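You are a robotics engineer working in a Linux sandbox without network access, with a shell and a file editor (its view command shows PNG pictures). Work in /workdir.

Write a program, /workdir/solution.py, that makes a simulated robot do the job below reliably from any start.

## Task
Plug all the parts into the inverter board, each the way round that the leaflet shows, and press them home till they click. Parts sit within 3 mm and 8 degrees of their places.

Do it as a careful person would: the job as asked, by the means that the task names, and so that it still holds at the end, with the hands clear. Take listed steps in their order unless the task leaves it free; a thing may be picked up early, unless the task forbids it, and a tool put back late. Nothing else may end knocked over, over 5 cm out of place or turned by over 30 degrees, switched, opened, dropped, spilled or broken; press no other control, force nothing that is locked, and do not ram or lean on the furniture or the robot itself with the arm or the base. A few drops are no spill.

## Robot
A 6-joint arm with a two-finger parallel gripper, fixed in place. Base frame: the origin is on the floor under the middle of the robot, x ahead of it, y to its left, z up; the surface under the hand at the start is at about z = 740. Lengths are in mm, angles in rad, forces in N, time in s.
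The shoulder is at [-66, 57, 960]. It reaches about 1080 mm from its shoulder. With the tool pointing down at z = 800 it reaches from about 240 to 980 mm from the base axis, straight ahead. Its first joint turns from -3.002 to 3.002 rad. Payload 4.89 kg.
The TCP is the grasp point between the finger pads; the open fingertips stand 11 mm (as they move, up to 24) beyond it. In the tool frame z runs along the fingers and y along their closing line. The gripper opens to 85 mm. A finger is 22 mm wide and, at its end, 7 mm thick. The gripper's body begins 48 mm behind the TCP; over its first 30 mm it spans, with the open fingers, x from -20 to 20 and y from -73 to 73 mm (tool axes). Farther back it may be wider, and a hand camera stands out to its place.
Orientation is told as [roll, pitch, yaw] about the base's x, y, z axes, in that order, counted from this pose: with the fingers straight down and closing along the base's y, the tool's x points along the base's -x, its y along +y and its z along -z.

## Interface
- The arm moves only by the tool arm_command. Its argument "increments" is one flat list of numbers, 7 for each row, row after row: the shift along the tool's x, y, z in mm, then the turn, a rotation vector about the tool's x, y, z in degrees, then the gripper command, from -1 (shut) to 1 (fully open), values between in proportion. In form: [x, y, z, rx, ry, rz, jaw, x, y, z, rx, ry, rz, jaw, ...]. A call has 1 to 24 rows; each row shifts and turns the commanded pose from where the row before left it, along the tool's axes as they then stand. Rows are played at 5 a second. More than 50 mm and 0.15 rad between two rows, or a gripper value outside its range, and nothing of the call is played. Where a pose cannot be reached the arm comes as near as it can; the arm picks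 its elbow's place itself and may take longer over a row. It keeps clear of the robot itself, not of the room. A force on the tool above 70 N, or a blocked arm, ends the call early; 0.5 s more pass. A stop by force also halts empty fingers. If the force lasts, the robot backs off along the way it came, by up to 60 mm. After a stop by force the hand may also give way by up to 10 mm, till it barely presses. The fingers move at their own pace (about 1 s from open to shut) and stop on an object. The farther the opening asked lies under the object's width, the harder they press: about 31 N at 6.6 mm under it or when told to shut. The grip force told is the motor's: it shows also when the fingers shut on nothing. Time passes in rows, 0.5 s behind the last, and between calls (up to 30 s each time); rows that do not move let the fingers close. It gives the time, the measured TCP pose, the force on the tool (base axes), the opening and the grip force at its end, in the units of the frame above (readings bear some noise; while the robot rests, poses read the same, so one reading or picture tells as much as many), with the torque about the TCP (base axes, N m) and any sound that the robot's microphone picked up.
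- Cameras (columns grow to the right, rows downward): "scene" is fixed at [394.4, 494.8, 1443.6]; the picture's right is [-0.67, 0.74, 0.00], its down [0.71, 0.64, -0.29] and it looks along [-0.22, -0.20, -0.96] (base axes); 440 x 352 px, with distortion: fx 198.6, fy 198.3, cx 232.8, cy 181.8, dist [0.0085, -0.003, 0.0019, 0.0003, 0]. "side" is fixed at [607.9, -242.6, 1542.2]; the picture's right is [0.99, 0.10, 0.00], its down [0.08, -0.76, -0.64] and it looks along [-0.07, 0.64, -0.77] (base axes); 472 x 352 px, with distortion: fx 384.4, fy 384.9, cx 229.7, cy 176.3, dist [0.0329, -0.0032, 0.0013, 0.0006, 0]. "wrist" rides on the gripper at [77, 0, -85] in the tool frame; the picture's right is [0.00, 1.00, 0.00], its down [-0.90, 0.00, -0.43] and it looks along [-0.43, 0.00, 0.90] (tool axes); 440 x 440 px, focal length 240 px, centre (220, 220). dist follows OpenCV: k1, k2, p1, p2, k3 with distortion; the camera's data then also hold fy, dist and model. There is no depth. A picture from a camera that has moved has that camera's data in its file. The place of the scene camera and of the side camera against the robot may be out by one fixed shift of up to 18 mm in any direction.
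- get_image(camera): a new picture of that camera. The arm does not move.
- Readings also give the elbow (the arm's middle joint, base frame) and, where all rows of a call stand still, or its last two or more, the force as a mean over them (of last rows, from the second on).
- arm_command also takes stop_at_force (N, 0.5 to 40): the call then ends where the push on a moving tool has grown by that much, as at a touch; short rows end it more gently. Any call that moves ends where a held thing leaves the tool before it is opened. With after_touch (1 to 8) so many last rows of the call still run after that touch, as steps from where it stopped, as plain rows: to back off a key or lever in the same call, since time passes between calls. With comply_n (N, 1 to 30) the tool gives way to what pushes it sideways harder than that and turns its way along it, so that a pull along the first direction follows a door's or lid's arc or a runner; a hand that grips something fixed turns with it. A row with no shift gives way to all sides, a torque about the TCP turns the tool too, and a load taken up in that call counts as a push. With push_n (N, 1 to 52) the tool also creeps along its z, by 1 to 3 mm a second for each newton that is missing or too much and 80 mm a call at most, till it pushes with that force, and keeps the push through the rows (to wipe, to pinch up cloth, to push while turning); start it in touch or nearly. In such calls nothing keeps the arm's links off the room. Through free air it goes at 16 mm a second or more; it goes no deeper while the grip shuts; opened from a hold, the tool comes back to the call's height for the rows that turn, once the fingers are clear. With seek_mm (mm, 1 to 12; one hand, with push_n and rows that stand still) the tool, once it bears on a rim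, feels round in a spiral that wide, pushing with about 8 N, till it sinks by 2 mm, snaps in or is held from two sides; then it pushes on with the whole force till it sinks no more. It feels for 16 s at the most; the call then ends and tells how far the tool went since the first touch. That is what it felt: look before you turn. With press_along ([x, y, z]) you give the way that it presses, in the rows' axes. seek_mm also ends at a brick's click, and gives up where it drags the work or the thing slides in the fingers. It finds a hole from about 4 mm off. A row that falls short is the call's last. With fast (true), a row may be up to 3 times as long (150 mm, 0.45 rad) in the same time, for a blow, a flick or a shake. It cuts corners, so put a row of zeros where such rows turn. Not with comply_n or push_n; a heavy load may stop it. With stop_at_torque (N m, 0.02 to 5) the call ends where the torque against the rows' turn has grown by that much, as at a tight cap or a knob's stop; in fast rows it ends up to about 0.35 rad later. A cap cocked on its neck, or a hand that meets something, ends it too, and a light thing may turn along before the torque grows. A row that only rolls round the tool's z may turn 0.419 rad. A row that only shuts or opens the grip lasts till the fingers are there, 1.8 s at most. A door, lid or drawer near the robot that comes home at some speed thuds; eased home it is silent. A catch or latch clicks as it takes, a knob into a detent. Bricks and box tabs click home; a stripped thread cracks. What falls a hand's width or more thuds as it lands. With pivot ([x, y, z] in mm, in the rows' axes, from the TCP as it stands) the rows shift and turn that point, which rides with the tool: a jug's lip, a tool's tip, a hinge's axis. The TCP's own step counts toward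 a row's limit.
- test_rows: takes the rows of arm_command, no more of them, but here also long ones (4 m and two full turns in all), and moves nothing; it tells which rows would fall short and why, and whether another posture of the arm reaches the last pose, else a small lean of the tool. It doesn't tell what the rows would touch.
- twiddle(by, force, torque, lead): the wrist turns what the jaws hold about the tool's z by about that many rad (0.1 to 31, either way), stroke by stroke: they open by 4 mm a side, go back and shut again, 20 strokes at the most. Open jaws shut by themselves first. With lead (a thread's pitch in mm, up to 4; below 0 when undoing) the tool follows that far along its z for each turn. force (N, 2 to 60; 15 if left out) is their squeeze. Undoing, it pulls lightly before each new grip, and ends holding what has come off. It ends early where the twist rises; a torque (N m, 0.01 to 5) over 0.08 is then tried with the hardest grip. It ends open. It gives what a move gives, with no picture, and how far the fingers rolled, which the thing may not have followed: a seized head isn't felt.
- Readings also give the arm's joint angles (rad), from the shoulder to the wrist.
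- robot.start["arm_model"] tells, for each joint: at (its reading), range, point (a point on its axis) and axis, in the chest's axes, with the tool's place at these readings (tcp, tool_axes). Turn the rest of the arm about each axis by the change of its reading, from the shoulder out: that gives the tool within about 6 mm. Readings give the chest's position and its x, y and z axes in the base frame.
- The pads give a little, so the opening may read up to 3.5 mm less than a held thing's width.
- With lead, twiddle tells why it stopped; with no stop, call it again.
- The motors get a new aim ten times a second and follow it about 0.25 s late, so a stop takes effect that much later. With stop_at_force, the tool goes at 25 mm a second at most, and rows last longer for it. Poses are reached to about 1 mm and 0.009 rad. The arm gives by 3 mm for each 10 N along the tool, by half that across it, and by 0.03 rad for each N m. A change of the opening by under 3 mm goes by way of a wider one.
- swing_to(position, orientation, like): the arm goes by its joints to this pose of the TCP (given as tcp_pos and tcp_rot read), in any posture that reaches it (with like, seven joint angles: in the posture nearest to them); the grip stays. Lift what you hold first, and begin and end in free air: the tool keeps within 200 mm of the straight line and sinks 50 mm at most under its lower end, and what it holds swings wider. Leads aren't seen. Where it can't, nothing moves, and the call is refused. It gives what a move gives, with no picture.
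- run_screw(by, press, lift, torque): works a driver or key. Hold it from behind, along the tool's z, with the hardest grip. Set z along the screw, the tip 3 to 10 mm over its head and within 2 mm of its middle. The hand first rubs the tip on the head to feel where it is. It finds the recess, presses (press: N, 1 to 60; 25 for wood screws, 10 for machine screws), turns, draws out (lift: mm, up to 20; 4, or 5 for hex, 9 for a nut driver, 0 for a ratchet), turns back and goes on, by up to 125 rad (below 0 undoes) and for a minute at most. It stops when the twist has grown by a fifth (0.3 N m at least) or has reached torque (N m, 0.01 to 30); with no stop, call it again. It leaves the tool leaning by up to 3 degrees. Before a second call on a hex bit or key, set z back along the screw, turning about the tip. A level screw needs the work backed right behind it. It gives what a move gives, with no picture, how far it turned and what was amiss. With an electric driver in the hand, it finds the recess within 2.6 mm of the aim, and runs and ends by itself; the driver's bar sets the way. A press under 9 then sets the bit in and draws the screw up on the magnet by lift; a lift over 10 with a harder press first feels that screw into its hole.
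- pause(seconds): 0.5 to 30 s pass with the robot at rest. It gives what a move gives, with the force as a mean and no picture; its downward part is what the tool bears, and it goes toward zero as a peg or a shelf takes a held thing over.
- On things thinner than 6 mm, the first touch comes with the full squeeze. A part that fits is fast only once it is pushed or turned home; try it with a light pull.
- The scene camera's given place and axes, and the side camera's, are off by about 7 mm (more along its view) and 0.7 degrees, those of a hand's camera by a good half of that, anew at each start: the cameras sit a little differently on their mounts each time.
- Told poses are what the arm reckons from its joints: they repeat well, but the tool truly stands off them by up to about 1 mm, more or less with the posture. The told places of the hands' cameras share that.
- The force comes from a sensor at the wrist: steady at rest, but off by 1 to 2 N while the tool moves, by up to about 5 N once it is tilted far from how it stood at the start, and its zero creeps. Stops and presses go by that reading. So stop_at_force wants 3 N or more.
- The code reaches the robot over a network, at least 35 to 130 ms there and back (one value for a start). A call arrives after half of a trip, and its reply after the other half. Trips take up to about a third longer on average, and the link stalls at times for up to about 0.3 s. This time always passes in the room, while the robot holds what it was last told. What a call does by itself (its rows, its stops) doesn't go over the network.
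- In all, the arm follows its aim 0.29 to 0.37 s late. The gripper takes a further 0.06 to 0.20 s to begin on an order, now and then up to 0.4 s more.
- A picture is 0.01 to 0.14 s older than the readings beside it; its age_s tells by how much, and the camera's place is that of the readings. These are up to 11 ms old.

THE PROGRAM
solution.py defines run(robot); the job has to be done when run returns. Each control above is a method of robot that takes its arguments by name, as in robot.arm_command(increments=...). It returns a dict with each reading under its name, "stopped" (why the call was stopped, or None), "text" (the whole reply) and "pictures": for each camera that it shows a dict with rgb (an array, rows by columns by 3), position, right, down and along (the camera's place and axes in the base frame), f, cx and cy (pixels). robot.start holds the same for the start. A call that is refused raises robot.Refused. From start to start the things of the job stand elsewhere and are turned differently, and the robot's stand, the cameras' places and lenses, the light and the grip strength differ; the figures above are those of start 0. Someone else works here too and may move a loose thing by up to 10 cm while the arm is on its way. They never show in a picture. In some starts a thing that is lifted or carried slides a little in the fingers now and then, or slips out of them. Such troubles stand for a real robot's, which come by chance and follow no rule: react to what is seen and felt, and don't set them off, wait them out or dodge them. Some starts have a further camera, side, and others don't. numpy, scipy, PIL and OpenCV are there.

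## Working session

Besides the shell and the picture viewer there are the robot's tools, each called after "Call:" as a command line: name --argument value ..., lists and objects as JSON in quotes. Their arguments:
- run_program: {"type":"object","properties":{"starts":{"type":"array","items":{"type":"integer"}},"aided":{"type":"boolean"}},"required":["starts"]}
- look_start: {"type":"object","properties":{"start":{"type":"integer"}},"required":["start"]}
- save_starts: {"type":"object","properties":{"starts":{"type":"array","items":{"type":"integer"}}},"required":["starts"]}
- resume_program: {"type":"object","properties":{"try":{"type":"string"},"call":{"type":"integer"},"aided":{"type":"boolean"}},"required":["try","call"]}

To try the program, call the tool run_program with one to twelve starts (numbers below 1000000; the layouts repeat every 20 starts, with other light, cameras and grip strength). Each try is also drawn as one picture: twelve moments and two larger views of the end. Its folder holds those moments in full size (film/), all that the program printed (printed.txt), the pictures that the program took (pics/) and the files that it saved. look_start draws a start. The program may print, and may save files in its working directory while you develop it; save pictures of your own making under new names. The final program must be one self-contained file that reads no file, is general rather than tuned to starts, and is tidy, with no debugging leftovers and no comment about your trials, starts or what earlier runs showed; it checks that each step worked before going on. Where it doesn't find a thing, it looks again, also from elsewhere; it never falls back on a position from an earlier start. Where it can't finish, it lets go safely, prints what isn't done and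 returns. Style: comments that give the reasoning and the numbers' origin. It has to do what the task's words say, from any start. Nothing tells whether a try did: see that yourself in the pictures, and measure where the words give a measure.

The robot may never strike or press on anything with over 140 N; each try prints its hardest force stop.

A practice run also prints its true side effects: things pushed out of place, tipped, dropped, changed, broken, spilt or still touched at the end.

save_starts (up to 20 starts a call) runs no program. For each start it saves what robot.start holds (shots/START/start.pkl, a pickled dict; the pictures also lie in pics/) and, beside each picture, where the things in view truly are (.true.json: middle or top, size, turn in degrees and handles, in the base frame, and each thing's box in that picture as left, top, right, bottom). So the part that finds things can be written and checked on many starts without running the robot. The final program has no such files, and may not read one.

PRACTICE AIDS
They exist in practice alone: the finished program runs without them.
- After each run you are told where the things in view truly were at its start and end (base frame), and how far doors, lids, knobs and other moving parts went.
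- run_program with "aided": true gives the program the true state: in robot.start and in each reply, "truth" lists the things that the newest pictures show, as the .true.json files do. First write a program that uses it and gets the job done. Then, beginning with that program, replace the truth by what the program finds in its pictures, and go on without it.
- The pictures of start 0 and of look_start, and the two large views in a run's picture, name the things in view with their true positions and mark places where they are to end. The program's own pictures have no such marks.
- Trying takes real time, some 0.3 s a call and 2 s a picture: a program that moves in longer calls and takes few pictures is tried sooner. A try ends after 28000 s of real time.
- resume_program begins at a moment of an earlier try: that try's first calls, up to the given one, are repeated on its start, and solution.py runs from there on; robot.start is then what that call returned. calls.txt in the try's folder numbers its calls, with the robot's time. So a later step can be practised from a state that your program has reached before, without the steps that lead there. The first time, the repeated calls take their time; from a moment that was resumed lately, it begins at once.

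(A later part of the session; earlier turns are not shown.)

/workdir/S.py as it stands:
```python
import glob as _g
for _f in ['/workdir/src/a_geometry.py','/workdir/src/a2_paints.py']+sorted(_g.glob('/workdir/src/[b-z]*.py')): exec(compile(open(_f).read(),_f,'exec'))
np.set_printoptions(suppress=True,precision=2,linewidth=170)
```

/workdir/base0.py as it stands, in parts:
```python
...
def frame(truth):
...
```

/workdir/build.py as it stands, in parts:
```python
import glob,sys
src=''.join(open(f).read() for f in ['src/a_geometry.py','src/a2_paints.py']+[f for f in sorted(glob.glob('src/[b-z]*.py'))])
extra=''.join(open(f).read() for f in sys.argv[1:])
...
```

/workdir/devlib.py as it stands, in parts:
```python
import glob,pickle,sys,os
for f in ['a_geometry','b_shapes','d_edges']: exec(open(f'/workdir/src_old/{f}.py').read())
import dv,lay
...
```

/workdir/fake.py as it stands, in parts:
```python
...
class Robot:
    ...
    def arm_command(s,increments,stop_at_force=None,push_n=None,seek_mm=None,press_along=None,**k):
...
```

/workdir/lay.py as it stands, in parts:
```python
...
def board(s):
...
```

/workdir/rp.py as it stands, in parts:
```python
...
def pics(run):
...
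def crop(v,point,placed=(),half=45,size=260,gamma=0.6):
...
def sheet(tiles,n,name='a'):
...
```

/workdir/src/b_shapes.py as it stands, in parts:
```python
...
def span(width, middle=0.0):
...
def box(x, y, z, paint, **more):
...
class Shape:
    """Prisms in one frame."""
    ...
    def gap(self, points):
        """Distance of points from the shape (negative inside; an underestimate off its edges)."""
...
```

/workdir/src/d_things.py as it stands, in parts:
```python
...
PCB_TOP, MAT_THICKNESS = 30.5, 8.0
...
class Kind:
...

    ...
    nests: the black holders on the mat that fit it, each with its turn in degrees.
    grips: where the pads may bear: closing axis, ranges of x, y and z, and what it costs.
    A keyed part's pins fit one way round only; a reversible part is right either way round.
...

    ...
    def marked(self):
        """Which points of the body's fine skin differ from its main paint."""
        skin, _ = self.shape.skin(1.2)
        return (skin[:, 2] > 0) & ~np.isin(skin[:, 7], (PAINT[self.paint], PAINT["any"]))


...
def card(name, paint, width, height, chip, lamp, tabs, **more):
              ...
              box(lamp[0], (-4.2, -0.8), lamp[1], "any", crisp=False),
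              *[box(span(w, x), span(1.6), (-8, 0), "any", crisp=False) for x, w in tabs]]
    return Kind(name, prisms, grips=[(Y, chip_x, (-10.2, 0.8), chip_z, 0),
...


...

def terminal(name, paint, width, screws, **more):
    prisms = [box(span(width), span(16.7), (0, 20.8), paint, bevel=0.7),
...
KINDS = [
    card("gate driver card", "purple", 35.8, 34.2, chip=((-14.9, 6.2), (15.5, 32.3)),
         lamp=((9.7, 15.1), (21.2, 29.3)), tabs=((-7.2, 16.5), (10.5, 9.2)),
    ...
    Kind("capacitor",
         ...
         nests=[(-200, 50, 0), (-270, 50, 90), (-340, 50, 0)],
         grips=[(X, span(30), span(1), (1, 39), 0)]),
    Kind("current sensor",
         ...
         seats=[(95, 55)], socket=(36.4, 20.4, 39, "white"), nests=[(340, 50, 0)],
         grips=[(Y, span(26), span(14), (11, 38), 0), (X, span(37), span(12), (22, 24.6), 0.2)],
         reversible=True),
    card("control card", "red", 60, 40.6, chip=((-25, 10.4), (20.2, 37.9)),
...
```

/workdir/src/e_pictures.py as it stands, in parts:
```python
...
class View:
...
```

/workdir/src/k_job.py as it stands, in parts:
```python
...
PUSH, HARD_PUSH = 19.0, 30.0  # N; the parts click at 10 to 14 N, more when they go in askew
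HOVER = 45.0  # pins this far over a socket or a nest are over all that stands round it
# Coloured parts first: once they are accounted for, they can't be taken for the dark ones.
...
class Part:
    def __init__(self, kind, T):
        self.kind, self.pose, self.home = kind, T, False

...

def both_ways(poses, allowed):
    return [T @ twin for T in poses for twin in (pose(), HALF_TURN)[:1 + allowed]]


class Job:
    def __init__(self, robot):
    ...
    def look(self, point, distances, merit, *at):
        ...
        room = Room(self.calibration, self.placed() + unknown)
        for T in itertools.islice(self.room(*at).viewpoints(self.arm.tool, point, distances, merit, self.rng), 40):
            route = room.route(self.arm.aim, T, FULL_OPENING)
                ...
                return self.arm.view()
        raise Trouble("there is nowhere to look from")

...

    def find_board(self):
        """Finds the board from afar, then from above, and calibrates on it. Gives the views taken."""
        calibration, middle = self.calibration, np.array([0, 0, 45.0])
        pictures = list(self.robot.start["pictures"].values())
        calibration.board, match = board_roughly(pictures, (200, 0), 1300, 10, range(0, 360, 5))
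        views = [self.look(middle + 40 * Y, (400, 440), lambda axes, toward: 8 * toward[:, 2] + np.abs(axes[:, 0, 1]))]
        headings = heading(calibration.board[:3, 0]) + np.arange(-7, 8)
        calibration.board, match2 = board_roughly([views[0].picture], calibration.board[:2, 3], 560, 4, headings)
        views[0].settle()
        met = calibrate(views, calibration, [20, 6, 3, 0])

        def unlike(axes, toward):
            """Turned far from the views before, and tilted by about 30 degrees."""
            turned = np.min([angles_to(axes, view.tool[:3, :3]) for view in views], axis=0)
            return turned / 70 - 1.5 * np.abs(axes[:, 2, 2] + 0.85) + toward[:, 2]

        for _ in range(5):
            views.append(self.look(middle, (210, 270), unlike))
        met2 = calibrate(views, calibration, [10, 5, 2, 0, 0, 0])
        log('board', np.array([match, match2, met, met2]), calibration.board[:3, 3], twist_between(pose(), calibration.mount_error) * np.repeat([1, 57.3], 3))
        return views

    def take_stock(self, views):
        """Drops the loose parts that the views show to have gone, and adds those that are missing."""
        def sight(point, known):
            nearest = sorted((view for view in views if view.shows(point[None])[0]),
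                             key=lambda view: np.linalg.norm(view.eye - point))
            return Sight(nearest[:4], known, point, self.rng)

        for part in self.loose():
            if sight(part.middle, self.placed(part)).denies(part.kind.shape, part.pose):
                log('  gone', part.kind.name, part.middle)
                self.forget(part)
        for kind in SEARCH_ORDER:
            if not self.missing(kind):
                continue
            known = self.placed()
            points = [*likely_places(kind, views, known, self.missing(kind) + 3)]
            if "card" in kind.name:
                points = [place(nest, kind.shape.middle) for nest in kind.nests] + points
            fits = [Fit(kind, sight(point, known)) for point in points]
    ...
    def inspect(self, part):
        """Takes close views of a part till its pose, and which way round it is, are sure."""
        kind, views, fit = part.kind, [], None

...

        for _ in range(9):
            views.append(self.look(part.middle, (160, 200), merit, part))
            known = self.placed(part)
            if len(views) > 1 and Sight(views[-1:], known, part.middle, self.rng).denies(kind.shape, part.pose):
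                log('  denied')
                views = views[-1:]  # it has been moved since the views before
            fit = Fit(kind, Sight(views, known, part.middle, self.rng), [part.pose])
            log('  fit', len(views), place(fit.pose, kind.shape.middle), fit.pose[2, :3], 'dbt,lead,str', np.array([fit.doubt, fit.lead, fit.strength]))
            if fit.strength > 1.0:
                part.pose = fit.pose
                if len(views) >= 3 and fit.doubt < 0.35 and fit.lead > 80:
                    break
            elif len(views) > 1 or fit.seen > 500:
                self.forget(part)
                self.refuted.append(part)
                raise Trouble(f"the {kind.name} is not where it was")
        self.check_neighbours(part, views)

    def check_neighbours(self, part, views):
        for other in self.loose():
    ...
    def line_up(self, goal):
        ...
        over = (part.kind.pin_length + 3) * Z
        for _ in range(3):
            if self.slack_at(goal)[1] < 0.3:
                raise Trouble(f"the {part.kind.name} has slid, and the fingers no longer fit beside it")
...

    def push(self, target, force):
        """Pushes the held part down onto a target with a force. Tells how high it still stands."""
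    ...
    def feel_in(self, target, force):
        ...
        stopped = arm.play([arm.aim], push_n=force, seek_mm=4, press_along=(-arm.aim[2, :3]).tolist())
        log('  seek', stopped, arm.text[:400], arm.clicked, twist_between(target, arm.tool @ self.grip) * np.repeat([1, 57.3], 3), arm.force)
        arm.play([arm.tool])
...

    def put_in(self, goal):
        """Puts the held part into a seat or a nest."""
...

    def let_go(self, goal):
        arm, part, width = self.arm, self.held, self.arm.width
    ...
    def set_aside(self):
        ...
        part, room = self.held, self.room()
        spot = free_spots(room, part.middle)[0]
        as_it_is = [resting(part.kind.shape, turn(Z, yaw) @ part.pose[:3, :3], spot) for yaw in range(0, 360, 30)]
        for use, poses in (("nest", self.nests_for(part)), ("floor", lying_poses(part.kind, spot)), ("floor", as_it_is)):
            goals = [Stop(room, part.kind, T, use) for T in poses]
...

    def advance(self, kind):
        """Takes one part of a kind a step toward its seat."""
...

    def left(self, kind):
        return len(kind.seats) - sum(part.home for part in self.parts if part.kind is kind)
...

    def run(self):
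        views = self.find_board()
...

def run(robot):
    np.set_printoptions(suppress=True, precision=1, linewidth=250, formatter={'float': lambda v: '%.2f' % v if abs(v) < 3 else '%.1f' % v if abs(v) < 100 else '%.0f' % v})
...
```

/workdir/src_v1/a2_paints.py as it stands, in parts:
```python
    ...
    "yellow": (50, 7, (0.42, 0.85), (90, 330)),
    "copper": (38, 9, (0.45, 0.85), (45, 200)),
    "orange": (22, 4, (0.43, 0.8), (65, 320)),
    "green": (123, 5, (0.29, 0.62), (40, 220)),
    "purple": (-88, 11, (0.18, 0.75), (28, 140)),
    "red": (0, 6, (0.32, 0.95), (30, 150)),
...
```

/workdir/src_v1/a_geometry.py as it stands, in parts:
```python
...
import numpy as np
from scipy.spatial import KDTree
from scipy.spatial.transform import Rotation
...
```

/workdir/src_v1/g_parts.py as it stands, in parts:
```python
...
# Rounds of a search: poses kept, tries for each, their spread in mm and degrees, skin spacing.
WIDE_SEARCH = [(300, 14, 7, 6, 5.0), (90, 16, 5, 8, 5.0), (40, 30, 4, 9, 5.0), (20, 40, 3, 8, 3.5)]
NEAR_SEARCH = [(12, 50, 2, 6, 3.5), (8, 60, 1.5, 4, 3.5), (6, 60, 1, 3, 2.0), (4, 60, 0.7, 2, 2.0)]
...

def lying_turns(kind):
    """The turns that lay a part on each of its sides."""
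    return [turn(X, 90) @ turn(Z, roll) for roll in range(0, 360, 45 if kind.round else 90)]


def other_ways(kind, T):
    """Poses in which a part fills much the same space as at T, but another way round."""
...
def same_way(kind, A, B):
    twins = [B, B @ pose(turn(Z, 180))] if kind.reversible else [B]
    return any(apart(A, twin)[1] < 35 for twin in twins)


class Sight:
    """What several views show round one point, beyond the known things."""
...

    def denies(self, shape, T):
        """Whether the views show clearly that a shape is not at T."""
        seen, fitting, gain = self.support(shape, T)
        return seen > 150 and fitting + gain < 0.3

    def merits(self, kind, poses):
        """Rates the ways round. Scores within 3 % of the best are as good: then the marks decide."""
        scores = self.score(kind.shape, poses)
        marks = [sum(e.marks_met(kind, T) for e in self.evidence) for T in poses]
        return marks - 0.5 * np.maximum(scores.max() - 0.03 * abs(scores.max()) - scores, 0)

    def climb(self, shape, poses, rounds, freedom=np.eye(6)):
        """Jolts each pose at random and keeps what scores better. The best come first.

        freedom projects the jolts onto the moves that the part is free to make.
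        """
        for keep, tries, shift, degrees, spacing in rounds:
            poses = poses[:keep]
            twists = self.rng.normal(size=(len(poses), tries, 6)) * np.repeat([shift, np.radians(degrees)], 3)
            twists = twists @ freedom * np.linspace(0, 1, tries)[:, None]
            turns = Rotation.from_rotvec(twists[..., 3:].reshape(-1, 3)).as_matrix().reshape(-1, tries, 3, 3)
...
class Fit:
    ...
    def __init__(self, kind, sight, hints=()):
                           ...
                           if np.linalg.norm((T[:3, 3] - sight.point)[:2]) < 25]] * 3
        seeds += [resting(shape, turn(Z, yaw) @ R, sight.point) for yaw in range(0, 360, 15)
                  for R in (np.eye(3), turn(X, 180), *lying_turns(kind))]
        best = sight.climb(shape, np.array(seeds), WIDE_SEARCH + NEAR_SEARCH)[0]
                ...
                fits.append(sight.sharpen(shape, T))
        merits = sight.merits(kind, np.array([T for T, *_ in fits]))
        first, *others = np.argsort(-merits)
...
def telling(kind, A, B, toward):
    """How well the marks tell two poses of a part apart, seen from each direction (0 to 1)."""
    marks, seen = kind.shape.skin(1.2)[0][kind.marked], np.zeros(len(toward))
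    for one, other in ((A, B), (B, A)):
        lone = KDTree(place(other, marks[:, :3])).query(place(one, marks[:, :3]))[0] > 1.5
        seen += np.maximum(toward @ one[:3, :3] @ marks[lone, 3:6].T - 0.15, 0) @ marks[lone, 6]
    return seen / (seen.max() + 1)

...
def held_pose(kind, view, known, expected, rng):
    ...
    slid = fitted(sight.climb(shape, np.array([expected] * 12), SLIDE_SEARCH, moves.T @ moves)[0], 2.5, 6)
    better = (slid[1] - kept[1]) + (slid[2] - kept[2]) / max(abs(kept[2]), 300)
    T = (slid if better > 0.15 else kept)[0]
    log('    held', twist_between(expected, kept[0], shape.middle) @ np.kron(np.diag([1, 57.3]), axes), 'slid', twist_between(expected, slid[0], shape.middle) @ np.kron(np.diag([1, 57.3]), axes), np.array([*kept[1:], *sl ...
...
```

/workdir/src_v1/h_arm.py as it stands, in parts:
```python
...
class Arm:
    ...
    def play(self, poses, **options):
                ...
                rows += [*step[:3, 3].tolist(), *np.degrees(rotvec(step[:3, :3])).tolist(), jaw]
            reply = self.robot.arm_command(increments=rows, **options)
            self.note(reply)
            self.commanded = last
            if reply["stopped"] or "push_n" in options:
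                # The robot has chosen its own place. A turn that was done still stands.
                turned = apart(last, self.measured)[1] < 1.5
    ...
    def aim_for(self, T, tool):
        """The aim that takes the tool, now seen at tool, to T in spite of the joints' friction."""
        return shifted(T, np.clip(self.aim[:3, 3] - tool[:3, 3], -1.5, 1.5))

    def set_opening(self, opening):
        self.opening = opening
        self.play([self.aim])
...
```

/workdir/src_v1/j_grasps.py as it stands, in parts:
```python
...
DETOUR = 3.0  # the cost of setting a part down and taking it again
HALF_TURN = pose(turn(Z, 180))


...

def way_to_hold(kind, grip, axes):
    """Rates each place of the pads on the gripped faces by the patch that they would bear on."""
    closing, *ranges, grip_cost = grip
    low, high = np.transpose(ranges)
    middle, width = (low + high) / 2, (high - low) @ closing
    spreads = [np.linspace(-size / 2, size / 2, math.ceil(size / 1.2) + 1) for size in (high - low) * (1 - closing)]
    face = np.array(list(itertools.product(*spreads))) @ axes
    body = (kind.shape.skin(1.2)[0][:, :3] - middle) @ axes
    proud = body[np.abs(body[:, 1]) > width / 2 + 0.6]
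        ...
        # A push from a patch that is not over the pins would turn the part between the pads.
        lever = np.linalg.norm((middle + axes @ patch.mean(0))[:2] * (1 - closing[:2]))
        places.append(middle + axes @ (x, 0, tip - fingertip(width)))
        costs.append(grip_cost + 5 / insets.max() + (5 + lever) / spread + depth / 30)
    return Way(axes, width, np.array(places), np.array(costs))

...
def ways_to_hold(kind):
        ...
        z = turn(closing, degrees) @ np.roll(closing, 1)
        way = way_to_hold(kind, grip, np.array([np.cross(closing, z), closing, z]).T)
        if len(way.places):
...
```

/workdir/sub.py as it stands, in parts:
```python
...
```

View /workdir/v/a.png

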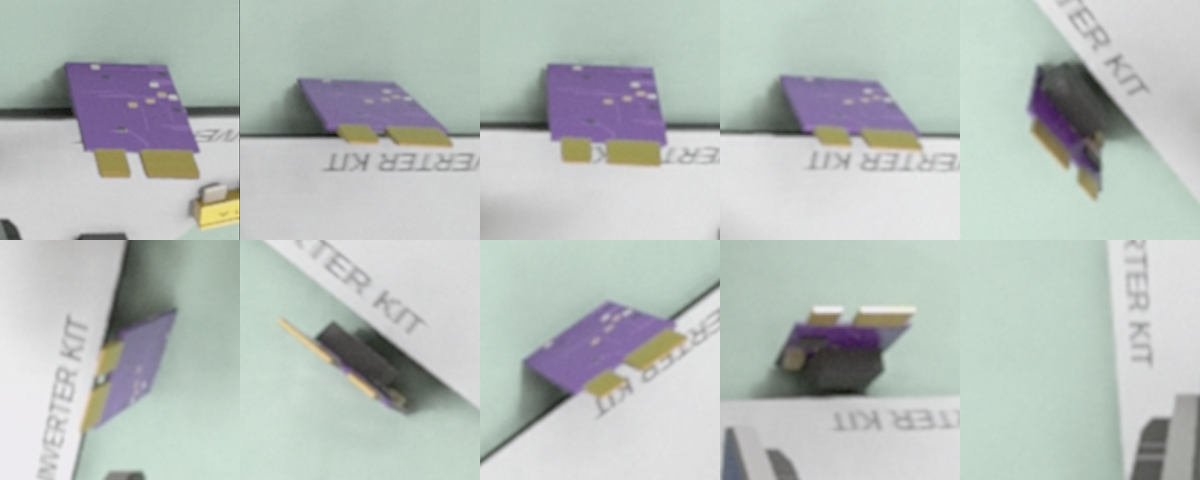

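```bash
cd /workdir && export OMP_NUM_THREADS=1 && python3 - <<'EOF'
from sub import sub
sub('a_geometry','from scipy.spatial import KDTree','from scipy.spatial import ConvexHull, KDTree')
sub('a2_paints','''    "copper":''','''    "gold": (46, 10, (0.35, 0.85), (50, 260)),
    "copper":''')
sub('d_things','''              *[box(span(w, x), span(1.6), (-8, 0), "any", crisp=False) for x, w in tabs]]''','''              *[box(span(w, x), span(1.6), (-8, 0), "gold") for x, w in tabs]]''')
sub('d_things','''        """Which points of the body's fine skin differ from its main paint."""
        skin, _ = self.shape.skin(1.2)
        return (skin[:, 2] > 0) & ~np.isin(skin[:, 7], (PAINT[self.paint], PAINT["any"]))
''','''        """Which points of the fine skin lie on the body, but differ from its main paint."""
        skin, _ = self.shape.skin(1.2)
        on_body = Shape(self.shape.solids[:1]).gap(skin[:, :3]) < 0.7
        return on_body & (skin[:, 2] > 1) & ~np.isin(skin[:, 7], (PAINT[self.paint], PAINT["any"]))

    @functools.cached_property
    def lying(self):
        """The turns that lay the part on each of its sides."""
        return [turn(X, 90) @ turn(Z, roll) for roll in range(0, 360, 45 if self.round else 90)]

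    @functools.cached_property
    def rests(self):
        """The turns in which it may be found: upright, upside down, on a side, or propped."""
        turns = [np.eye(3), turn(X, 180), *self.lying]
        blocks = self.shape.blocks
        weight_at = np.average(blocks[:, :3], axis=0, weights=blocks[:, 12:15].prod(1))
        faces = ConvexHull(self.shape.corners).equations
        for normal, offset in zip(faces[:, :3], faces[:, 3]):
            foot = weight_at - (normal @ weight_at + offset) * normal
            stable = (faces[:, :3] @ foot + faces[:, 3]).max() < 0.01
            if stable and all(R[2] @ normal > -0.96 for R in turns):
                turns.append(turn(np.cross(normal, -Z), np.degrees(np.arccos(-normal[2]))))
        return turns
''')
sub('g_parts','''def lying_turns(kind):
    """The turns that lay a part on each of its sides."""
    return [turn(X, 90) @ turn(Z, roll) for roll in range(0, 360, 45 if kind.round else 90)]


''','')
sub('g_parts','''for yaw in range(0, 360, 15)
                  for R in (np.eye(3), turn(X, 180), *lying_turns(kind))]''','''for yaw in range(0, 360, 15) for R in kind.rests]''')
sub('j_grasps','lying_turns(kind)','kind.lying',0)
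EOF
cat > /tmp/t.py <<'EOF'
import sys; sys.path.insert(0,'/workdir')
from rp import *
import time
for k in KINDS: print(k.name,k.marked.sum(),[R[2].round(2) for R in k.rests[2+len(k.lying):]])
P=pics('012_start1'); c=Calibration(); c.__dict__.update(pickle.load(open('/tmp/c1.pkl','rb')))
p=np.array([-300,-123,10.]); near=[1270, 1254, 1044, 1262, 603, 485, 851, 601, 1052]; V={k:View(P[k],85,c) for k in near}
k=KINDS[0]; rng=np.random.default_rng(0); tiles=[]
for ids in ([1270,603,485],[851,601,1052],[1044,485],[603,851],[601],[1254,1262],near):
    t=time.time(); s=Sight([V[i] for i in ids],[],p,rng); t1=time.time()-t; f=Fit(k,s); print(ids,place(f.pose,k.shape.middle),f.pose[2,:3],np.array([f.doubt,f.lead,f.fitting,f.gain,f.edges_met]),'%.2f %.2f'%(t1,time.time()-t))
for paint in ('gold','purple','black'):
  for i in near:
    v=V[i]; e=Evidence(v,[],p); idx,area=(a[0] for a in e.look_up(k.shape,f.pose[None],1.2)); m=(idx//e.depth.size==PAINT[paint])&(area>0.5)
    if m.sum()<20: continue
    r,cc=np.divmod(idx[m]%e.depth.size,e.size[0]); rgb=np.median(v.rgb[r+e.low[1],cc+e.low[0]]*c.gain,0); R,G,B=rgb
    print(paint,i,rgb.round(),'hue %.0f sat %.2f'%(np.degrees(np.arctan2(.866*(G-B),R-(G+B)/2)),np.hypot(.866*(G-B),R-(G+B)/2)/rgb.max()),'lik %.2f'%(e.likeness.ravel()[idx[m]].mean()/255))
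sheet([crop(V[i],p,[(k.shape,f.pose)],half=40,size=240) for i in near],5)
EOF
python3 /tmp/t.py
```

```text
gate driver card 64 [array([0.95, 0.3 , 0.  ])]
capacitor 1387 [array([0.  , 0.39, 0.92]), array([-0.54,  0.11,  0.83]), array([-0.42, -0.31,  0.85]), array([0.33, 0.37, 0.87]), array([0.54, 0.11, 0.83]), array([ 0.  , -0.39,  0.92]), array([ 0.33, -0.37,  0.87]), array([-0.33,  0.37,  0.87]), array([-0.31,  0.95, -0.  ]), array([-0.91, -0.41,  0.  ]), array([-0.91,  0.41,  0.  ]), array([ 0.91, -0.41, -0.  ]), array([0.31, 0.95, 0.  ]), array([ 0.31, -0.95,  0.  ]), array([-0.31, -0.95,  0.  ]), array([ 0.91,  0.41, -0.  ])]
current sensor 211 []
ring choke 0 [array([-0.5 ,  0.  , -0.87]), array([ 0.5 ,  0.  , -0.87])]
control card 90 []
relay 279 [array([0.  , 0.57, 0.82]), array([ 0.  , -0.57,  0.82])]
fuse 0 []
green terminal block 453 []
orange terminal block 302 []
[1270, 603, 485] [-299.95 -123.07   11.86] [ 0.    0.21 -0.98] [  0.16 979.57   0.81   0.64   0.51] 0.20 0.53
[851, 601, 1052] [-299.39 -123.1    12.1 ] [ 0.02  0.21 -0.98] [  0.19 382.34   0.77   0.59   0.54] 0.18 0.39
[1044, 485] [-299.39 -123.19   12.23] [-0.01  0.2  -0.98] [  0.29 445.14   0.79   0.63   0.68] 0.06 0.21
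[603, 851] [-299.24 -122.92   11.89] [ 0.03  0.22 -0.97] [  0.32 233.49   0.79   0.6    0.54] 0.00 0.13
[601] [-299.31 -123.42   12.41] [-0.02  0.19 -0.98] [  1.4  221.16   0.87   0.71   0.66] 0.00 0.08
[1254, 1262] [-299.15 -123.64   13.3 ] [-0.    0.19 -0.98] [  0.92 439.88   0.75   0.58   0.63] 0.11 0.25
[1270, 1254, 1044, 1262, 603, 485, 851, 601, 1052] [-299.7  -123.13   11.72] [-0.01  0.2  -0.98] [   0.1  2313.63    0.81    0.64    0.55] 0.05 0.66
gold 1270 [107.  96.  39.] hue 51 sat 0.59 lik 0.88
gold 1254 [102.  98.  49.] hue 56 sat 0.51 lik 0.82
gold 1044 [114. 107.  46.] hue 54 sat 0.57 lik 0.77
gold 1262 [120. 114.  61.] hue 55 sat 0.47 lik 0.74
gold 603 [90. 79. 51.] hue 44 sat 0.39 lik 0.58
gold 485 [124. 118.  69.] hue 55 sat 0.42 lik 0.67
gold 851 [172. 169. 122.] hue 56 sat 0.29 lik 0.12
gold 601 [117. 111.  56.] hue 54 sat 0.50 lik 0.76
gold 1052 [92. 81. 55.] hue 42 sat 0.35 lik 0.44
purple 1270 [ 70.  49. 101.] hue -96 sat 0.45 lik 0.90
purple 1254 [ 80.  68. 107.] hue -102 sat 0.33 lik 0.69
purple 1044 [ 79.  55. 112.] hue -95 sat 0.44 lik 0.91
purple 1262 [ 90.  72. 122.] hue -100 sat 0.36 lik 0.79
purple 603 [43. 30. 55.] hue -90 sat 0.40 lik 0.63
purple 485 [ 90.  83. 115.] hue -107 sat 0.25 lik 0.36
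purple 851 [84. 90. 89.] hue 165 sat 0.06 lik 0.03
purple 601 [ 84.  63. 117.] hue -97 sat 0.40 lik 0.88
purple 1052 [38. 25. 47.] hue -84 sat 0.40 lik 0.57
black 603 [33. 33. 31.] hue 75 sat 0.05 lik 0.91
black 851 [31. 31. 30.] hue 47 sat 0.04 lik 0.95
black 1052 [23. 23. 21.] hue 53 sat 0.07 lik 0.91
```

View /workdir/v/a.png

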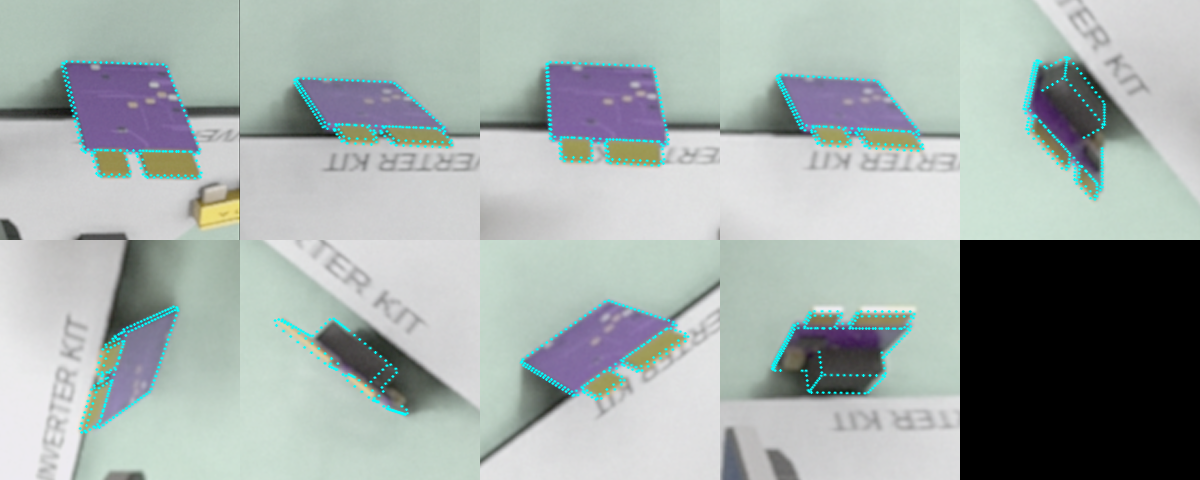

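```bash
cd /workdir && export OMP_NUM_THREADS=1 && grep -h "^board" runs/012_start*/printed.txt; python3 - <<'EOF'
from sub import sub
sub('a2_paints','"gold": (46, 10,','"gold": (49, 9,')
sub('a2_paints','"purple": (-88, 11,','"purple": (-92, 13,')
sub('d_things','''on_body = Shape(self.shape.solids[:1]).gap(skin[:, :3]) < 0.7''','''on_body = Shape(self.shape.solids[:1]).gap(skin[:, :3] - 0.7 * skin[:, 3:6]) < 0''')
sub('d_things','R[2] @ normal > -0.96','R[2] @ normal > -0.88')
sub('g_parts','WIDE_SEARCH = [(300,','WIDE_SEARCH = [(400,')
sub('g_parts','''    def denies(self, shape, T):
        """Whether the views show clearly that a shape is not at T."""
        seen, fitting, gain = self.support(shape, T)
        return seen > 150 and fitting + gain < 0.3

    def merits(self, kind, poses):
        """Rates the ways round. Scores within 3 % of the best are as good: then the marks decide."""
        scores = self.score(kind.shape, poses)
        marks = [sum(e.marks_met(kind, T) for e in self.evidence) for T in poses]
        return marks - 0.5 * np.maximum(scores.max() - 0.03 * abs(scores.max()) - scores, 0)
''','''    def denies(self, shape, T):
        """Whether the views show clearly that a shape is neither at T nor close to it."""
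        def against(T):
            seen, fitting, gain = self.support(shape, T)
            return seen > 200 and fitting + gain < 0.4

        return against(T) and against(self.climb(shape, np.array([T] * 12), SLIDE_SEARCH)[0])

    def merits(self, kind, poses, edges_met=0):
        """Rates the ways round, in pixels.

        Scores within 3 % of the best are as good, and so are edges within 6 %: then the marks
        decide. A part that fills the space over a nest or a socket most likely stands in it.
        """
        scores, seen = self.score(kind.shape, poses), self.support(kind.shape, poses[0])[0]
        marks = [sum(e.marks_met(kind, T) for e in self.evidence) for T in poses]
        standing = np.array([stands_in(T, both_ways(kind.nests + kind.seats), 6, 12) is not None for T in poses])
        return (marks - 0.5 * np.maximum(scores.max() - 0.03 * abs(scores.max()) - scores, 0) +
                seen * (0.08 * standing - 0.3 * np.maximum(np.max(edges_met) - 0.06 - edges_met, 0)))
''')
sub('g_parts','''class Sight:''','''def both_ways(poses, allowed=True):
    return [T @ twin for T in poses for twin in (pose(), pose(turn(Z, 180)))[:1 + allowed]]


def stands_in(T, holders, mm, degrees):
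    """The one of these poses that T is as near to as that, if any."""
    return next((holder for holder in holders if np.linalg.norm((T - holder)[:3, 3]) < mm and
                 apart(T, holder)[1] < degrees), None)


class Sight:''')
sub('g_parts','''    twins = [B, B @ pose(turn(Z, 180))] if kind.reversible else [B]
    return any(apart(A, twin)[1] < 35 for twin in twins)''','''    return any(apart(A, twin)[1] < 35 for twin in both_ways([B], kind.reversible))''')
sub('k_job','''def both_ways(poses, allowed):
    return [T @ twin for T in poses for twin in (pose(), HALF_TURN)[:1 + allowed]]


''','')
sub('j_grasps','HALF_TURN = pose(turn(Z, 180))\n','')
sub('g_parts','''        merits = sight.merits(kind, np.array([T for T, *_ in fits]))''','''        merits = sight.merits(kind, np.array([fit[0] for fit in fits]), np.array([fit[2] for fit in fits]))''')
sub('g_parts','''    """How well the marks tell two poses of a part apart, seen from each direction (0 to 1)."""
    marks, seen = kind.shape.skin(1.2)[0][kind.marked], np.zeros(len(toward))
    for one, other in ((A, B), (B, A)):
        lone = KDTree(place(other, marks[:, :3])).query(place(one, marks[:, :3]))[0] > 1.5
        seen += np.maximum(toward @ one[:3, :3] @ marks[lone, 3:6].T - 0.15, 0) @ marks[lone, 6]
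    return seen / (seen.max() + 1)''','''    """How well two poses of a part can be told apart from each direction (0 to 1).

    It goes by the patches of one that have nothing of their paint near them in the other.
    """
    skin, seen = kind.shape.skin(2.0)[0], np.zeros(len(toward))
    patches = [np.c_[place(T, skin[:, :3]), 100 * skin[:, 7]] for T in (A, B)]
    for T, own, others in zip((A, B), patches, patches[::-1]):
        lone = skin[KDTree(others).query(own)[0] > 2.5]
        seen += np.maximum(toward @ T[:3, :3] @ lone[:, 3:6].T - 0.15, 0) @ lone[:, 6]
    return seen / (seen.max() + 1)''')
sub('g_parts','''/ max(abs(kept[2]), 300)
    T = (slid if better > 0.15 else kept)[0]''','''/ max(sight.support(shape, expected)[0], 600)
    T = (slid if better > 0.25 else kept)[0]''')
# grips with a frame of their own
sub('d_things','''    grips: where the pads may bear: closing axis, ranges of x, y and z, and what it costs.''','''    grips: where the pads may bear: closing axis, ranges of x, y and z, what it costs, and the
    frame that these are told in if that is not the part's.''')
sub('d_things','''         grips=[(Y, span(26), span(14), (11, 38), 0), (X, span(37), span(12), (22, 24.6), 0.2)],
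''','''         grips=[(Y, span(26), span(14), (11, 38), 0), ring_grip(0, 18.5, 0.2),
                *[ring_grip(side * 15, 18.5, 2) for side in (-1, 1)],
                *[ring_grip(degrees, 32.6, 6) for degrees in (67, 113)]],
''')
sub('d_things','''def terminal(name''','''def ring_grip(degrees, reach, cost):
    """Through the middle of the choke's ring, aslant: to its far side, or on to a pin's end."""
    return X, (-18.5, reach), span(12), span(2.6), cost, pose(turn(Y, degrees), 23.3 * Z)


def terminal(name''')
sub('d_things','''grips=[(X, span(30), span(1), (1, 39), 0)]),''','''grips=[(X, span(30), span(1), (1, 39), 0), (Z, span(11), span(1.4), (-6, 40.1), 4)]),''')
sub('j_grasps','''def way_to_hold(kind, grip, axes):
    """Rates each place of the pads on the gripped faces by the patch that they would bear on."""
    closing, *ranges, grip_cost = grip
    low, high = np.transpose(ranges)
''','''def way_to_hold(kind, axes, closing, xs, ys, zs, grip_cost, frame=pose()):
    """Rates each place of the pads on the gripped faces by the patch that they would bear on."""
    low, high = np.transpose([xs, ys, zs])
''')
sub('j_grasps','body = (kind.shape.skin(1.2)[0][:, :3] - middle) @ axes','body = (place(inverse(frame), kind.shape.skin(1.2)[0][:, :3]) - middle) @ axes')
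sub('j_grasps','''np.linalg.norm((middle + axes @ patch.mean(0))[:2] * (1 - closing[:2]))
        places.append(middle + axes @ (x, 0, tip - fingertip(width)))''','''np.linalg.norm(place(frame, middle + axes @ patch.mean(0))[:2] * (1 - closing[:2]))
        places.append(place(frame, middle + axes @ (x, 0, tip - fingertip(width))))''')
sub('j_grasps','return Way(axes, width,','return Way(frame[:3, :3] @ axes, width,')
sub('j_grasps','way_to_hold(kind, grip, np.array([np.cross(closing, z), closing, z]).T)','way_to_hold(kind, np.array([np.cross(closing, z), closing, z]).T, *grip)')
sub('h_arm','''        """The aim that takes the tool, now seen at tool, to T in spite of the joints' friction."""
        return shifted(T, np.clip(self.aim[:3, 3] - tool[:3, 3], -1.5, 1.5))''','''        """The aim that takes the tool, now seen at tool, to T in spite of the joints' friction.

        About half of the lag that friction has left stays over a small move.
        """
        return shifted(T, np.clip((self.aim[:3, 3] - tool[:3, 3]) / 2, -1, 1))''')
EOF
cat test_plan.py
```

```text
board [0.84 0.67 0.79 0.82] [615 332 747] [-2.14 1.49 2.01 -0.53 -0.16 0.05]
board [0.79 0.71 0.67 0.73] [686 331 746] [-0.18 -0.01 -5.5 -0.48 -0.05 0.06]
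from S import *
import fake,sys,time
def d(m,T):
    if not m.goal: return 'NONE'
    a,b=T@m.hold,m.goal.pose@m.hold; L=lambda t:np.degrees(np.arccos(-t[2,2]))*np.sign(t[2,0]+1e-3)
    return f"{m.goal.use:5s} {m.cost:5.1f} w{m.width:4.1f} lean {L(a):3.0f} {L(b):3.0f} slack {m.slacks} tip {place(m.hold,(0,0,fingertip(m.width))).round(1)}"
for n in map(int,sys.argv[1:]):
    r=fake.Robot(n); c=Calibration(); c.board=r.B; print('start',n)
    for k in KINDS:
        seats=list(k.seats)
        for p in sorted([p for p in r.parts if p.kind is k],key=lambda p:p.T[2,2]):
            for step in range(4):
                t=time.time(); room=Room(c,[(o.kind.shape,o.T) for o in r.parts if o is not p])
                nests=[N for N in k.nests if all(apart(N,o.T)[0]>15 for o in r.parts)]
                m=plan_move(room,k,p.T,seats,nests)
                if len(sys.argv)<4 or not m.goal or m.cost>8: print(f"  {k.name[:8]:8s} r{np.linalg.norm((r.B@p.T)[:2,3]):5.0f} up{p.T[2,2]:4.1f}",d(m,p.T),'%.1fs'%(time.time()-t))
                if not m.goal: break
                p.T=m.goal.pose
                if m.goal.use=='seat': seats=[s for s in seats if apart(s,p.T)[0]>5]; break
```

```bash
cd /workdir && export OMP_NUM_THREADS=1 && python3 - <<'EOF'
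from sub import sub
s=open('src/k_job.py').read()
def between(s,a,b,new):
    i=s.index(a); j=s.index(b,i); return s[:i]+new+s[j:]
s=between(s,'        for T in itertools.islice(self.room(*at)','        raise Trouble("there is nowhere to look from")','''        for farther in (1, 1.3, 1.7):
            poses = self.room(*at).viewpoints(self.arm.tool, point, np.multiply(distances, farther), merit, self.rng)
            for T in itertools.islice(poses, 25):
                route = room.route(self.arm.aim, T, FULL_OPENING)
                if route:
                    self.arm.travel(route)
                    return self.arm.view()
''')
s=between(s,'    def find_board(self):','    def take_stock','''    def find_board(self):
        """Finds the board from afar; where that fails, again with the hand raised and turned."""
        arm, pictures = self.arm, self.robot.start["pictures"]
        first = arm.measured
        for degrees in (0, 70, -70, 140):
            self.calibration.board = pose()
            T = pose(turn(Z, degrees) @ first[:3, :3], first[:3, 3] + 80 * Z)
            if degrees and joints_for(T) is not None:
                arm.move(shifted(arm.aim, (T[2, 3] - arm.aim[2, 3]) * Z))
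                arm.move(T)
                pictures = {camera: arm.picture(camera) for camera in pictures}
            self.calibration.board, match = board_roughly(pictures.values(), (200, 0), 1300, 10, range(0, 360, 5))
            # The board matches by 0.7 to 0.85.
            views = self.calibrate_on_board() if match > 0.5 else []
            log('rough', match)
            if views:
                return views
        raise Trouble("the board was not found")

    def calibrate_on_board(self):
        """Looks from above, then from all round. Gives the views, or none if the board does not fit them."""
        calibration, middle = self.calibration, np.array([0, 0, 45.0])
        views = [self.look(middle + 40 * Y, (400, 440), lambda axes, toward: 8 * toward[:, 2] + np.abs(axes[:, 0, 1]))]
        headings = heading(calibration.board[:3, 0]) + np.arange(-7, 8)
        calibration.board, match = board_roughly([views[0].picture], calibration.board[:2, 3], 560, 4, headings)
        views[0].settle()
        met = calibrate(views, calibration, [20, 6, 3, 0])
        # About 0.7 of the edges are met where the board is, and 0.25 by chance.
        if met < 0.35:
            return []

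        def unlike(axes, toward):
            """Turned far from the views before, and tilted by about 30 degrees."""
            turned = np.min([angles_to(axes, view.tool[:3, :3]) for view in views], axis=0)
            return turned / 70 - 1.5 * np.abs(axes[:, 2, 2] + 0.85) + toward[:, 2]

        for _ in range(5):
            views.append(self.look(middle, (210, 270), unlike))
        met2 = calibrate(views, calibration, [10, 5, 2, 0, 0, 0])
        log('board', np.array([match, met, met2]), calibration.board[:3, 3], twist_between(pose(), calibration.mount_error) * np.repeat([1, 57.3], 3))
        return views if met2 > 0.45 else []

''')
s=between(s,'        def sight(point, known):','        for kind in SEARCH_ORDER','''        def sight(point, known, within=np.inf):
            nearest = sorted((view for view in views if view.shows(point[None])[0] and
                              np.linalg.norm(view.eye - point) < within),
                             key=lambda view: np.linalg.norm(view.eye - point))
            return Sight(nearest[:4], known, point, self.rng)

        for part in self.loose():
            if sight(part.middle, self.placed(part), 420).denies(part.kind.shape, part.pose):
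                log('  gone', part.kind.name, part.middle)
                self.forget(part)
''')
s=between(s,'        for _ in range(9):\n            views.append(self.look(part.middle','        self.check_neighbours(part, views)','''        for _ in range(9):
            views.append(self.look(part.middle, (160, 200), merit, part))
            known = self.placed(part)
            if len(views) > 1 and Sight(views[-1:], known, part.middle, self.rng).denies(kind.shape, part.pose):
                log('  denied')
                views = views[-1:]  # it has been moved since the views before
            fit = Fit(kind, Sight(views, known, part.middle, self.rng), [part.pose])
            log('  fit', len(views), place(fit.pose, kind.shape.middle), fit.pose[2, :3], 'dbt,lead,str', np.array([fit.doubt, fit.lead, fit.strength]))
            if fit.strength < 1.0:
                misses += 1
            elif len(views) > 1:
                part.pose = fit.pose
                if len(views) >= 3 and fit.doubt < 0.35 and fit.lead > 80:
                    break
            if misses == 2:
                self.forget(part)
                self.refuted.append(part)
                raise Trouble(f"the {kind.name} is not where it was")
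''')
s=s.replace("kind, views, fit = part.kind, [], None","kind, views, fit, misses = part.kind, [], None, 0")
s=between(s,'        for _ in range(3):\n            if self.slack_at(goal)','    def push(self','''        for _ in range(4):
            if self.slack_at(goal)[1] < 0.3:
                raise Trouble(f"the {part.kind.name} has slid, and the fingers no longer fit beside it")
            if arm.feel_toward(shifted(target, over) @ inverse(self.grip), TOUCH, 25):
                log('  touched early', (arm.tool @ self.grip)[2, 3] - target[2, 3] - part.kind.pin_length)
                arm.move(shifted(arm.aim, 4 * Z))
            view = self.check_grip()
            shift = board_shift(view, self.placed() + [(part.kind.shape, part.pose)], goal.pose[:3, 3])
            target = shifted(goal.pose, shift)
            off, angle = apart(part.pose, shifted(target, over))
            log('  lined up', 'shift', shift, 'off', twist_between(shifted(target, over), part.pose) * np.repeat([1, 57.3], 3), 'aim-tool', (arm.aim - view.tool)[:3, 3])
            if off < 3.5 and angle < 4:
                arm.move(arm.aim_for(shifted(target, over) @ inverse(self.grip), view.tool))
                return target
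        raise Trouble(f"the {part.kind.name} could not be lined up")

''')
s=s.replace("log('  seek', stopped, arm.text[:400], arm.clicked,","log('  seek', stopped[:70] if stopped else None, arm.clicked,")
s=between(s,'    def put_in(self, goal):','    def let_go','''    def push_in(self, target, clicks):
        """Pushes the held part into a socket, which clicks, or a nest. True if it went home."""
        arm = self.arm
        arm.clicked = False
        height = self.push(target, PUSH if clicks else TOUCH)
        if not arm.clicked and height > 2.5:
            height = self.feel_in(target, PUSH if clicks else 9)
        if clicks and not arm.clicked and -2 < height < 4:
            self.push(target, HARD_PUSH)
        return arm.clicked if clicks else abs(height) < 2.5

    def put_in(self, goal):
        """Puts the held part into a seat or a nest."""
        arm, part = self.arm, self.held
        pins = part.kind.pin_length
        self.go(shifted(goal.pose, (pins + HOVER) * Z) @ inverse(self.grip))
        self.check_grip()
        for attempt in range(3):
            target = self.line_up(goal)
            if self.push_in(target, goal.use == "seat"):
                part.home = goal.use == "seat"
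                break
            # With its pins in but no click, it is let go and then pressed with the fingertips.
            self.check_grip()
            log('  not in', twist_between(target, part.pose) * np.repeat([1, 57.3], 3))
            if attempt and stands_in(part.pose, [target], pins - 2, 4) is not None:
                break
            if arm.feel_toward(shifted(arm.aim, (pins + 6 + target[2, 3] - part.pose[2, 3]) * Z), LIGHT_PULL, 8):
                log('  holds')
                break
            self.check_grip()
        else:
            raise Trouble(f"the {part.kind.name} would not go in")
        self.let_go(goal)

    def lay_down(self, goal):
        arm = self.arm
        self.go(shifted(goal.pose, (HOVER + 10) * Z) @ inverse(self.grip))
        self.check_grip()
        if arm.feel_toward(shifted(goal.pose, 12 * Z) @ inverse(self.grip), TOUCH, 25):
            arm.move(shifted(arm.aim, 10 * Z))
            raise Trouble("something lies where the part was to be laid")
        arm.feel_toward(shifted(arm.aim, -18 * Z), TOUCH - 1, 8)
        log('  laid', twist_between(goal.pose, arm.tool @ self.grip)[:3])
        self.let_go(goal)

''')
s=s.replace("HOVER = 45.0","LIGHT_PULL = 7.0  # N; a part that has not clicked comes out with less\nHOVER = 45.0")
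s=s.replace("spot = free_spots(room, part.middle)[0]","spot = free_spots(room, part.middle + self.rng.normal(0, 300, 3))[0]")
s=between(s,'    def advance(self, kind):','    def left(self','''    def carry(self, part, move):
        log('  plan', move.goal.use, move.goal.pose[:3, 3], round(move.cost, 1), move.width, move.slacks, 'lean', np.degrees(np.arccos([-(T @ move.hold)[2, 2] - 1e-9 for T in (part.pose, move.goal.pose)])).round())
        self.pick_up(part, move)
        if move.goal.use == "floor":
            self.lay_down(move.goal)
        else:
            self.put_in(move.goal)

    def plan(self, part, *without):
        return plan_move(self.room(part, *without), part.kind, part.pose, self.seats_for(part), self.nests_for(part))

    def make_room(self, part):
        """Moves away a loose part that keeps the hand from this one, or from its seat."""
        places = np.array([part.middle, *[seat[:3, 3] for seat in part.kind.seats]])
        for other in sorted(self.loose(), key=lambda other: np.linalg.norm(other.middle - part.middle)):
            if other is not part and np.linalg.norm(places - other.middle, axis=1).min() < 110 and self.plan(part, other).goal:
                self.inspect(other)
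                move = plan_removal(self.room(other), other.kind, other.pose, self.nests_for(other), part.middle)
                if move.goal:
                    return self.carry(other, move)
        raise Trouble(f"there is no way to grip the {part.kind.name}")

    def advance(self, kind):
        """Takes one part of a kind a step toward its seat."""
        if self.any_missing():
            self.search()
        if not self.loose(kind):
            raise Trouble(f"a {kind.name} is missing")
        # One that lies on the board is in the way; one on its side needs the most room to go in.
        part = min(self.loose(kind), key=lambda part: (part.troubles, floor_under(part.middle) < PCB_TOP, part.pose[2, 2] > 0.7,
                                                       np.linalg.norm(part.middle - self.arm.tool[:3, 3])))
        try:
            self.inspect(part)
            seat = stands_in(part.pose, self.seats_for(part), kind.pin_length - 1.5, 8)
            if seat is not None:
                return self.press_home(part, seat)
            move = self.plan(part)
            return self.carry(part, move) if move.goal else self.make_room(part)
        except Trouble:
            part.troubles += 1
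            raise

''')
s=s.replace("self.kind, self.pose, self.home = kind, T, False","self.kind, self.pose, self.home, self.troubles = kind, T, False, 0")
s=between(s,'    def run(self):','def run(robot)','''    def all_home(self):
        """Looks over the board. A part that does not show in its seat has to be found again."""
        views = self.look_round(np.array([0, 0, 50.0]), (220, 260), 3)
        for part in [part for part in self.parts if part.home]:
            sight = Sight(views, self.placed(part), part.middle, self.rng)
            log('  final', part.kind.name, np.array(sight.support(part.kind.shape, part.pose)), sight.merits(part.kind, np.array(both_ways([part.pose]))))
            if sight.denies(part.kind.shape, part.pose):
                self.forget(part)
        return not any(map(self.left, KINDS))

    def work(self):
        views = self.find_board()
        for point in ((-340, 20, 10), (0, 150, 10), (340, 20, 10)):
            views += self.look_round(np.array(point, float), (320, 380), 2)
        balance_colours(views, self.calibration)
        self.take_stock(views)
        for _ in range(2):
            for kind in KINDS:
                self.plug_in(kind)
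            if self.all_home():
                break

    def run(self):
        try:
            self.work()
        except Trouble as trouble:
            print(f"Giving up: {trouble}.")
        undone = [f"{self.left(kind)} x {kind.name}" for kind in KINDS if self.left(kind)]
        print("Not plugged in: " + ", ".join(undone) if undone else "All parts are plugged in.", round(self.arm.time))


''')
open('src/k_job.py','w').write(s)
s=open('src/j_grasps.py').read()
s+='''

def turned_poses(kind, T, spot):
    """The part at a spot, with the same side up as at T, in each of twelve headings."""
    return [resting(kind.shape, turn(Z, yaw) @ T[:3, :3], spot) for yaw in range(0, 360, 30)]


def plan_removal(room, kind, T, nests, away_from):
    """The cheapest move that gets a part out of the way: into a nest, or to a free spot."""
    spots = [spot for spot in free_spots(room, T[:3, 3]) if np.linalg.norm(spot - away_from) > 130]
    goals = [Stop(room, kind, nest, "nest") for nest in nests if np.linalg.norm(nest[:3, 3] - away_from) > 110]
    goals += [Stop(room, kind, rest, "floor", 2) for spot in spots[:1]
              for rest in lying_poses(kind, spot) + turned_poses(kind, T, spot)]
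    return best_move(Stop(room, kind, T, "start"), goals)
'''
open('src/j_grasps.py','w').write(s)
sub('k_job','''        as_it_is = [resting(part.kind.shape, turn(Z, yaw) @ part.pose[:3, :3], spot) for yaw in range(0, 360, 30)]
''','''        as_it_is = turned_poses(part.kind, part.pose, spot)
''')
sub('h_arm','''            reply = self.robot.arm_command(increments=rows, **options)
''','''            try:
                reply = self.robot.arm_command(increments=rows, **options)
            except self.robot.Refused as refusal:
                raise Trouble(f"the robot refused a move ({refusal})") from refusal
''')
s=open('test_plan.py').read()
s=s.replace("m=plan_move(room,k,p.T,seats,nests)","m=plan_move(room,k,p.T,both_ways(seats,k.reversible),both_ways(nests,not k.keyed))").replace("m.cost>8","m.cost>11")
open('test_plan.py','w').write(s)
EOF
(timeout 560 python3 test_plan.py 0 1 2 3 4 5 6 7 8 9 > /tmp/p1.txt 2>&1 &  timeout 560 python3 test_plan.py 10 11 12 13 14 15 16 17 18 19 > /tmp/p2.txt 2>&1; wait); cat /tmp/p1.txt /tmp/p2.txt | cut -c1-125
```

```text
start 0
  ring cho r  968 up 0.0 floor  15.4 w37.0 lean  15  15 slack [6. 6.] tip [ 0.   5.7 24.8] 2.3s
  fuse     r  576 up 0.0 floor  16.9 w28.8 lean   0   0 slack [6. 6.] tip [ 0.  -2.1  2. ] 9.2s
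start 1
  current  r  908 up 0.0 floor  14.9 w29.8 lean   0   0 slack [6. 6.] tip [ 0.  -5.3 16.7] 2.0s
  ring cho r 1077 up 0.0 floor  21.5 w51.1 lean  30  30 slack [6. 6.] tip [10.4  2.3 20. ] 6.6s
start 2
start 3
  ring cho r  760 up 0.0 seat   12.5 w37.0 lean  30 -60 slack [6. 6.] tip [ 0.  -1.9 22.2] 0.4s
  orange t r  443 up 0.0 floor  21.6 w20.2 lean   0   0 slack [6. 6.] tip [ 0.  -6.1 10.4] 20.3s
  orange t r  747 up 0.0 nest   14.4 w20.2 lean -45  45 slack [6. 6.] tip [ 0.   2.3 12.7] 1.2s
start 4
  capacito r  440 up 0.0 floor  12.6 w30.0 lean   4   0 slack [6. 6.] tip [ 0.   9.5 14. ] 243.8s
  fuse     r  487 up 0.0 floor  16.7 w28.8 lean   0   0 slack [6. 6.] tip [ 0.   2.1 11. ] 16.9s
start 5
  ring cho r  990 up 0.0 floor  19.0 w37.0 lean  30  30 slack [6. 6.] tip [-2.1  3.8 31.2] 12.4s
  fuse     r  508 up 0.0 floor  18.9 w28.8 lean   0   0 slack [6. 6.] tip [ 0.   2.1 -1. ] 12.0s
  fuse     r  530 up 0.0 seat   11.7 w28.8 lean  30 -60 slack [6. 4.] tip [0.  3.  9.3] 1.0s
start 6
  fuse     r  843 up 0.0 floor  16.2 w28.8 lean   0   0 slack [6. 6.] tip [ 0.  -2.1 11. ] 8.8s
start 7
  fuse     r  776 up 0.0 seat   12.8 w28.8 lean -30  60 slack [6. 6.] tip [ 0.  -4.5  6.7] 1.2s
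start 8
start 9
  fuse     r  533 up 0.0 nest   15.6 w28.8 lean -45  45 slack [6. 6.] tip [ 0.   5.5 12.2] 1.2s
start 10
  fuse     r  699 up 0.0 floor  22.1 w28.8 lean  30  30 slack [6. 6.] tip [ 0.  -4.6  8.3] 25.5s
start 11
  current  r  917 up 0.0 floor  16.3 w29.8 lean   0   0 slack [6. 6.] tip [ 0.  -5.3 16.7] 5.8s
  fuse     r  620 up 0.0 seat   12.8 w28.8 lean  30 -60 slack [4. 4.] tip [ 0.  -4.1  9.9] 0.5s
start 12
  current  r  920 up 0.0 floor  14.9 w29.8 lean   0   0 slack [6. 6.] tip [ 0.  -5.3 16.7] 8.3s
  fuse     r  889 up 0.0 seat   11.4 w28.8 lean -45  45 slack [6. 6.] tip [ 0.  -6.4  4.7] 1.4s
start 13
  fuse     r  765 up 0.0 floor  16.1 w28.8 lean   0   0 slack [6. 6.] tip [ 0.   2.1 11. ] 13.9s
start 14
  fuse     r  707 up 0.0 floor  16.2 w28.8 lean   0   0 slack [6. 6.] tip [ 0.  -2.1 11. ] 10.2s
start 15
  fuse     r  805 up 0.0 floor  16.3 w28.8 lean  15  15 slack [6. 6.] tip [0.  0.2 7.9] 13.3s
  fuse     r  792 up 0.0 floor  20.7 w33.6 lean   0   0 slack [6. 6.] tip [0.  2.3 5.2] 21.9s
start 16
  ring cho r  877 up 0.0 floor  13.8 w37.0 lean   0   0 slack [6. 6.] tip [ 0.   8.5 23.3] 0.4s
start 17
  capacito r  382 up 0.0 floor  12.8 w30.0 lean  13   0 slack [6. 6.] tip [-5.3 -5.3 26. ] 57.6s
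start 18
  ring cho r  855 up 0.0 floor  15.0 w37.0 lean   0   0 slack [6. 6.] tip [ 0.  -8.5 23.3] 6.5s
  fuse     r  479 up 0.0 floor  15.7 w28.8 lean   0   0 slack [6. 6.] tip [ 0.   2.1 11. ] 5.5s
start 19
```

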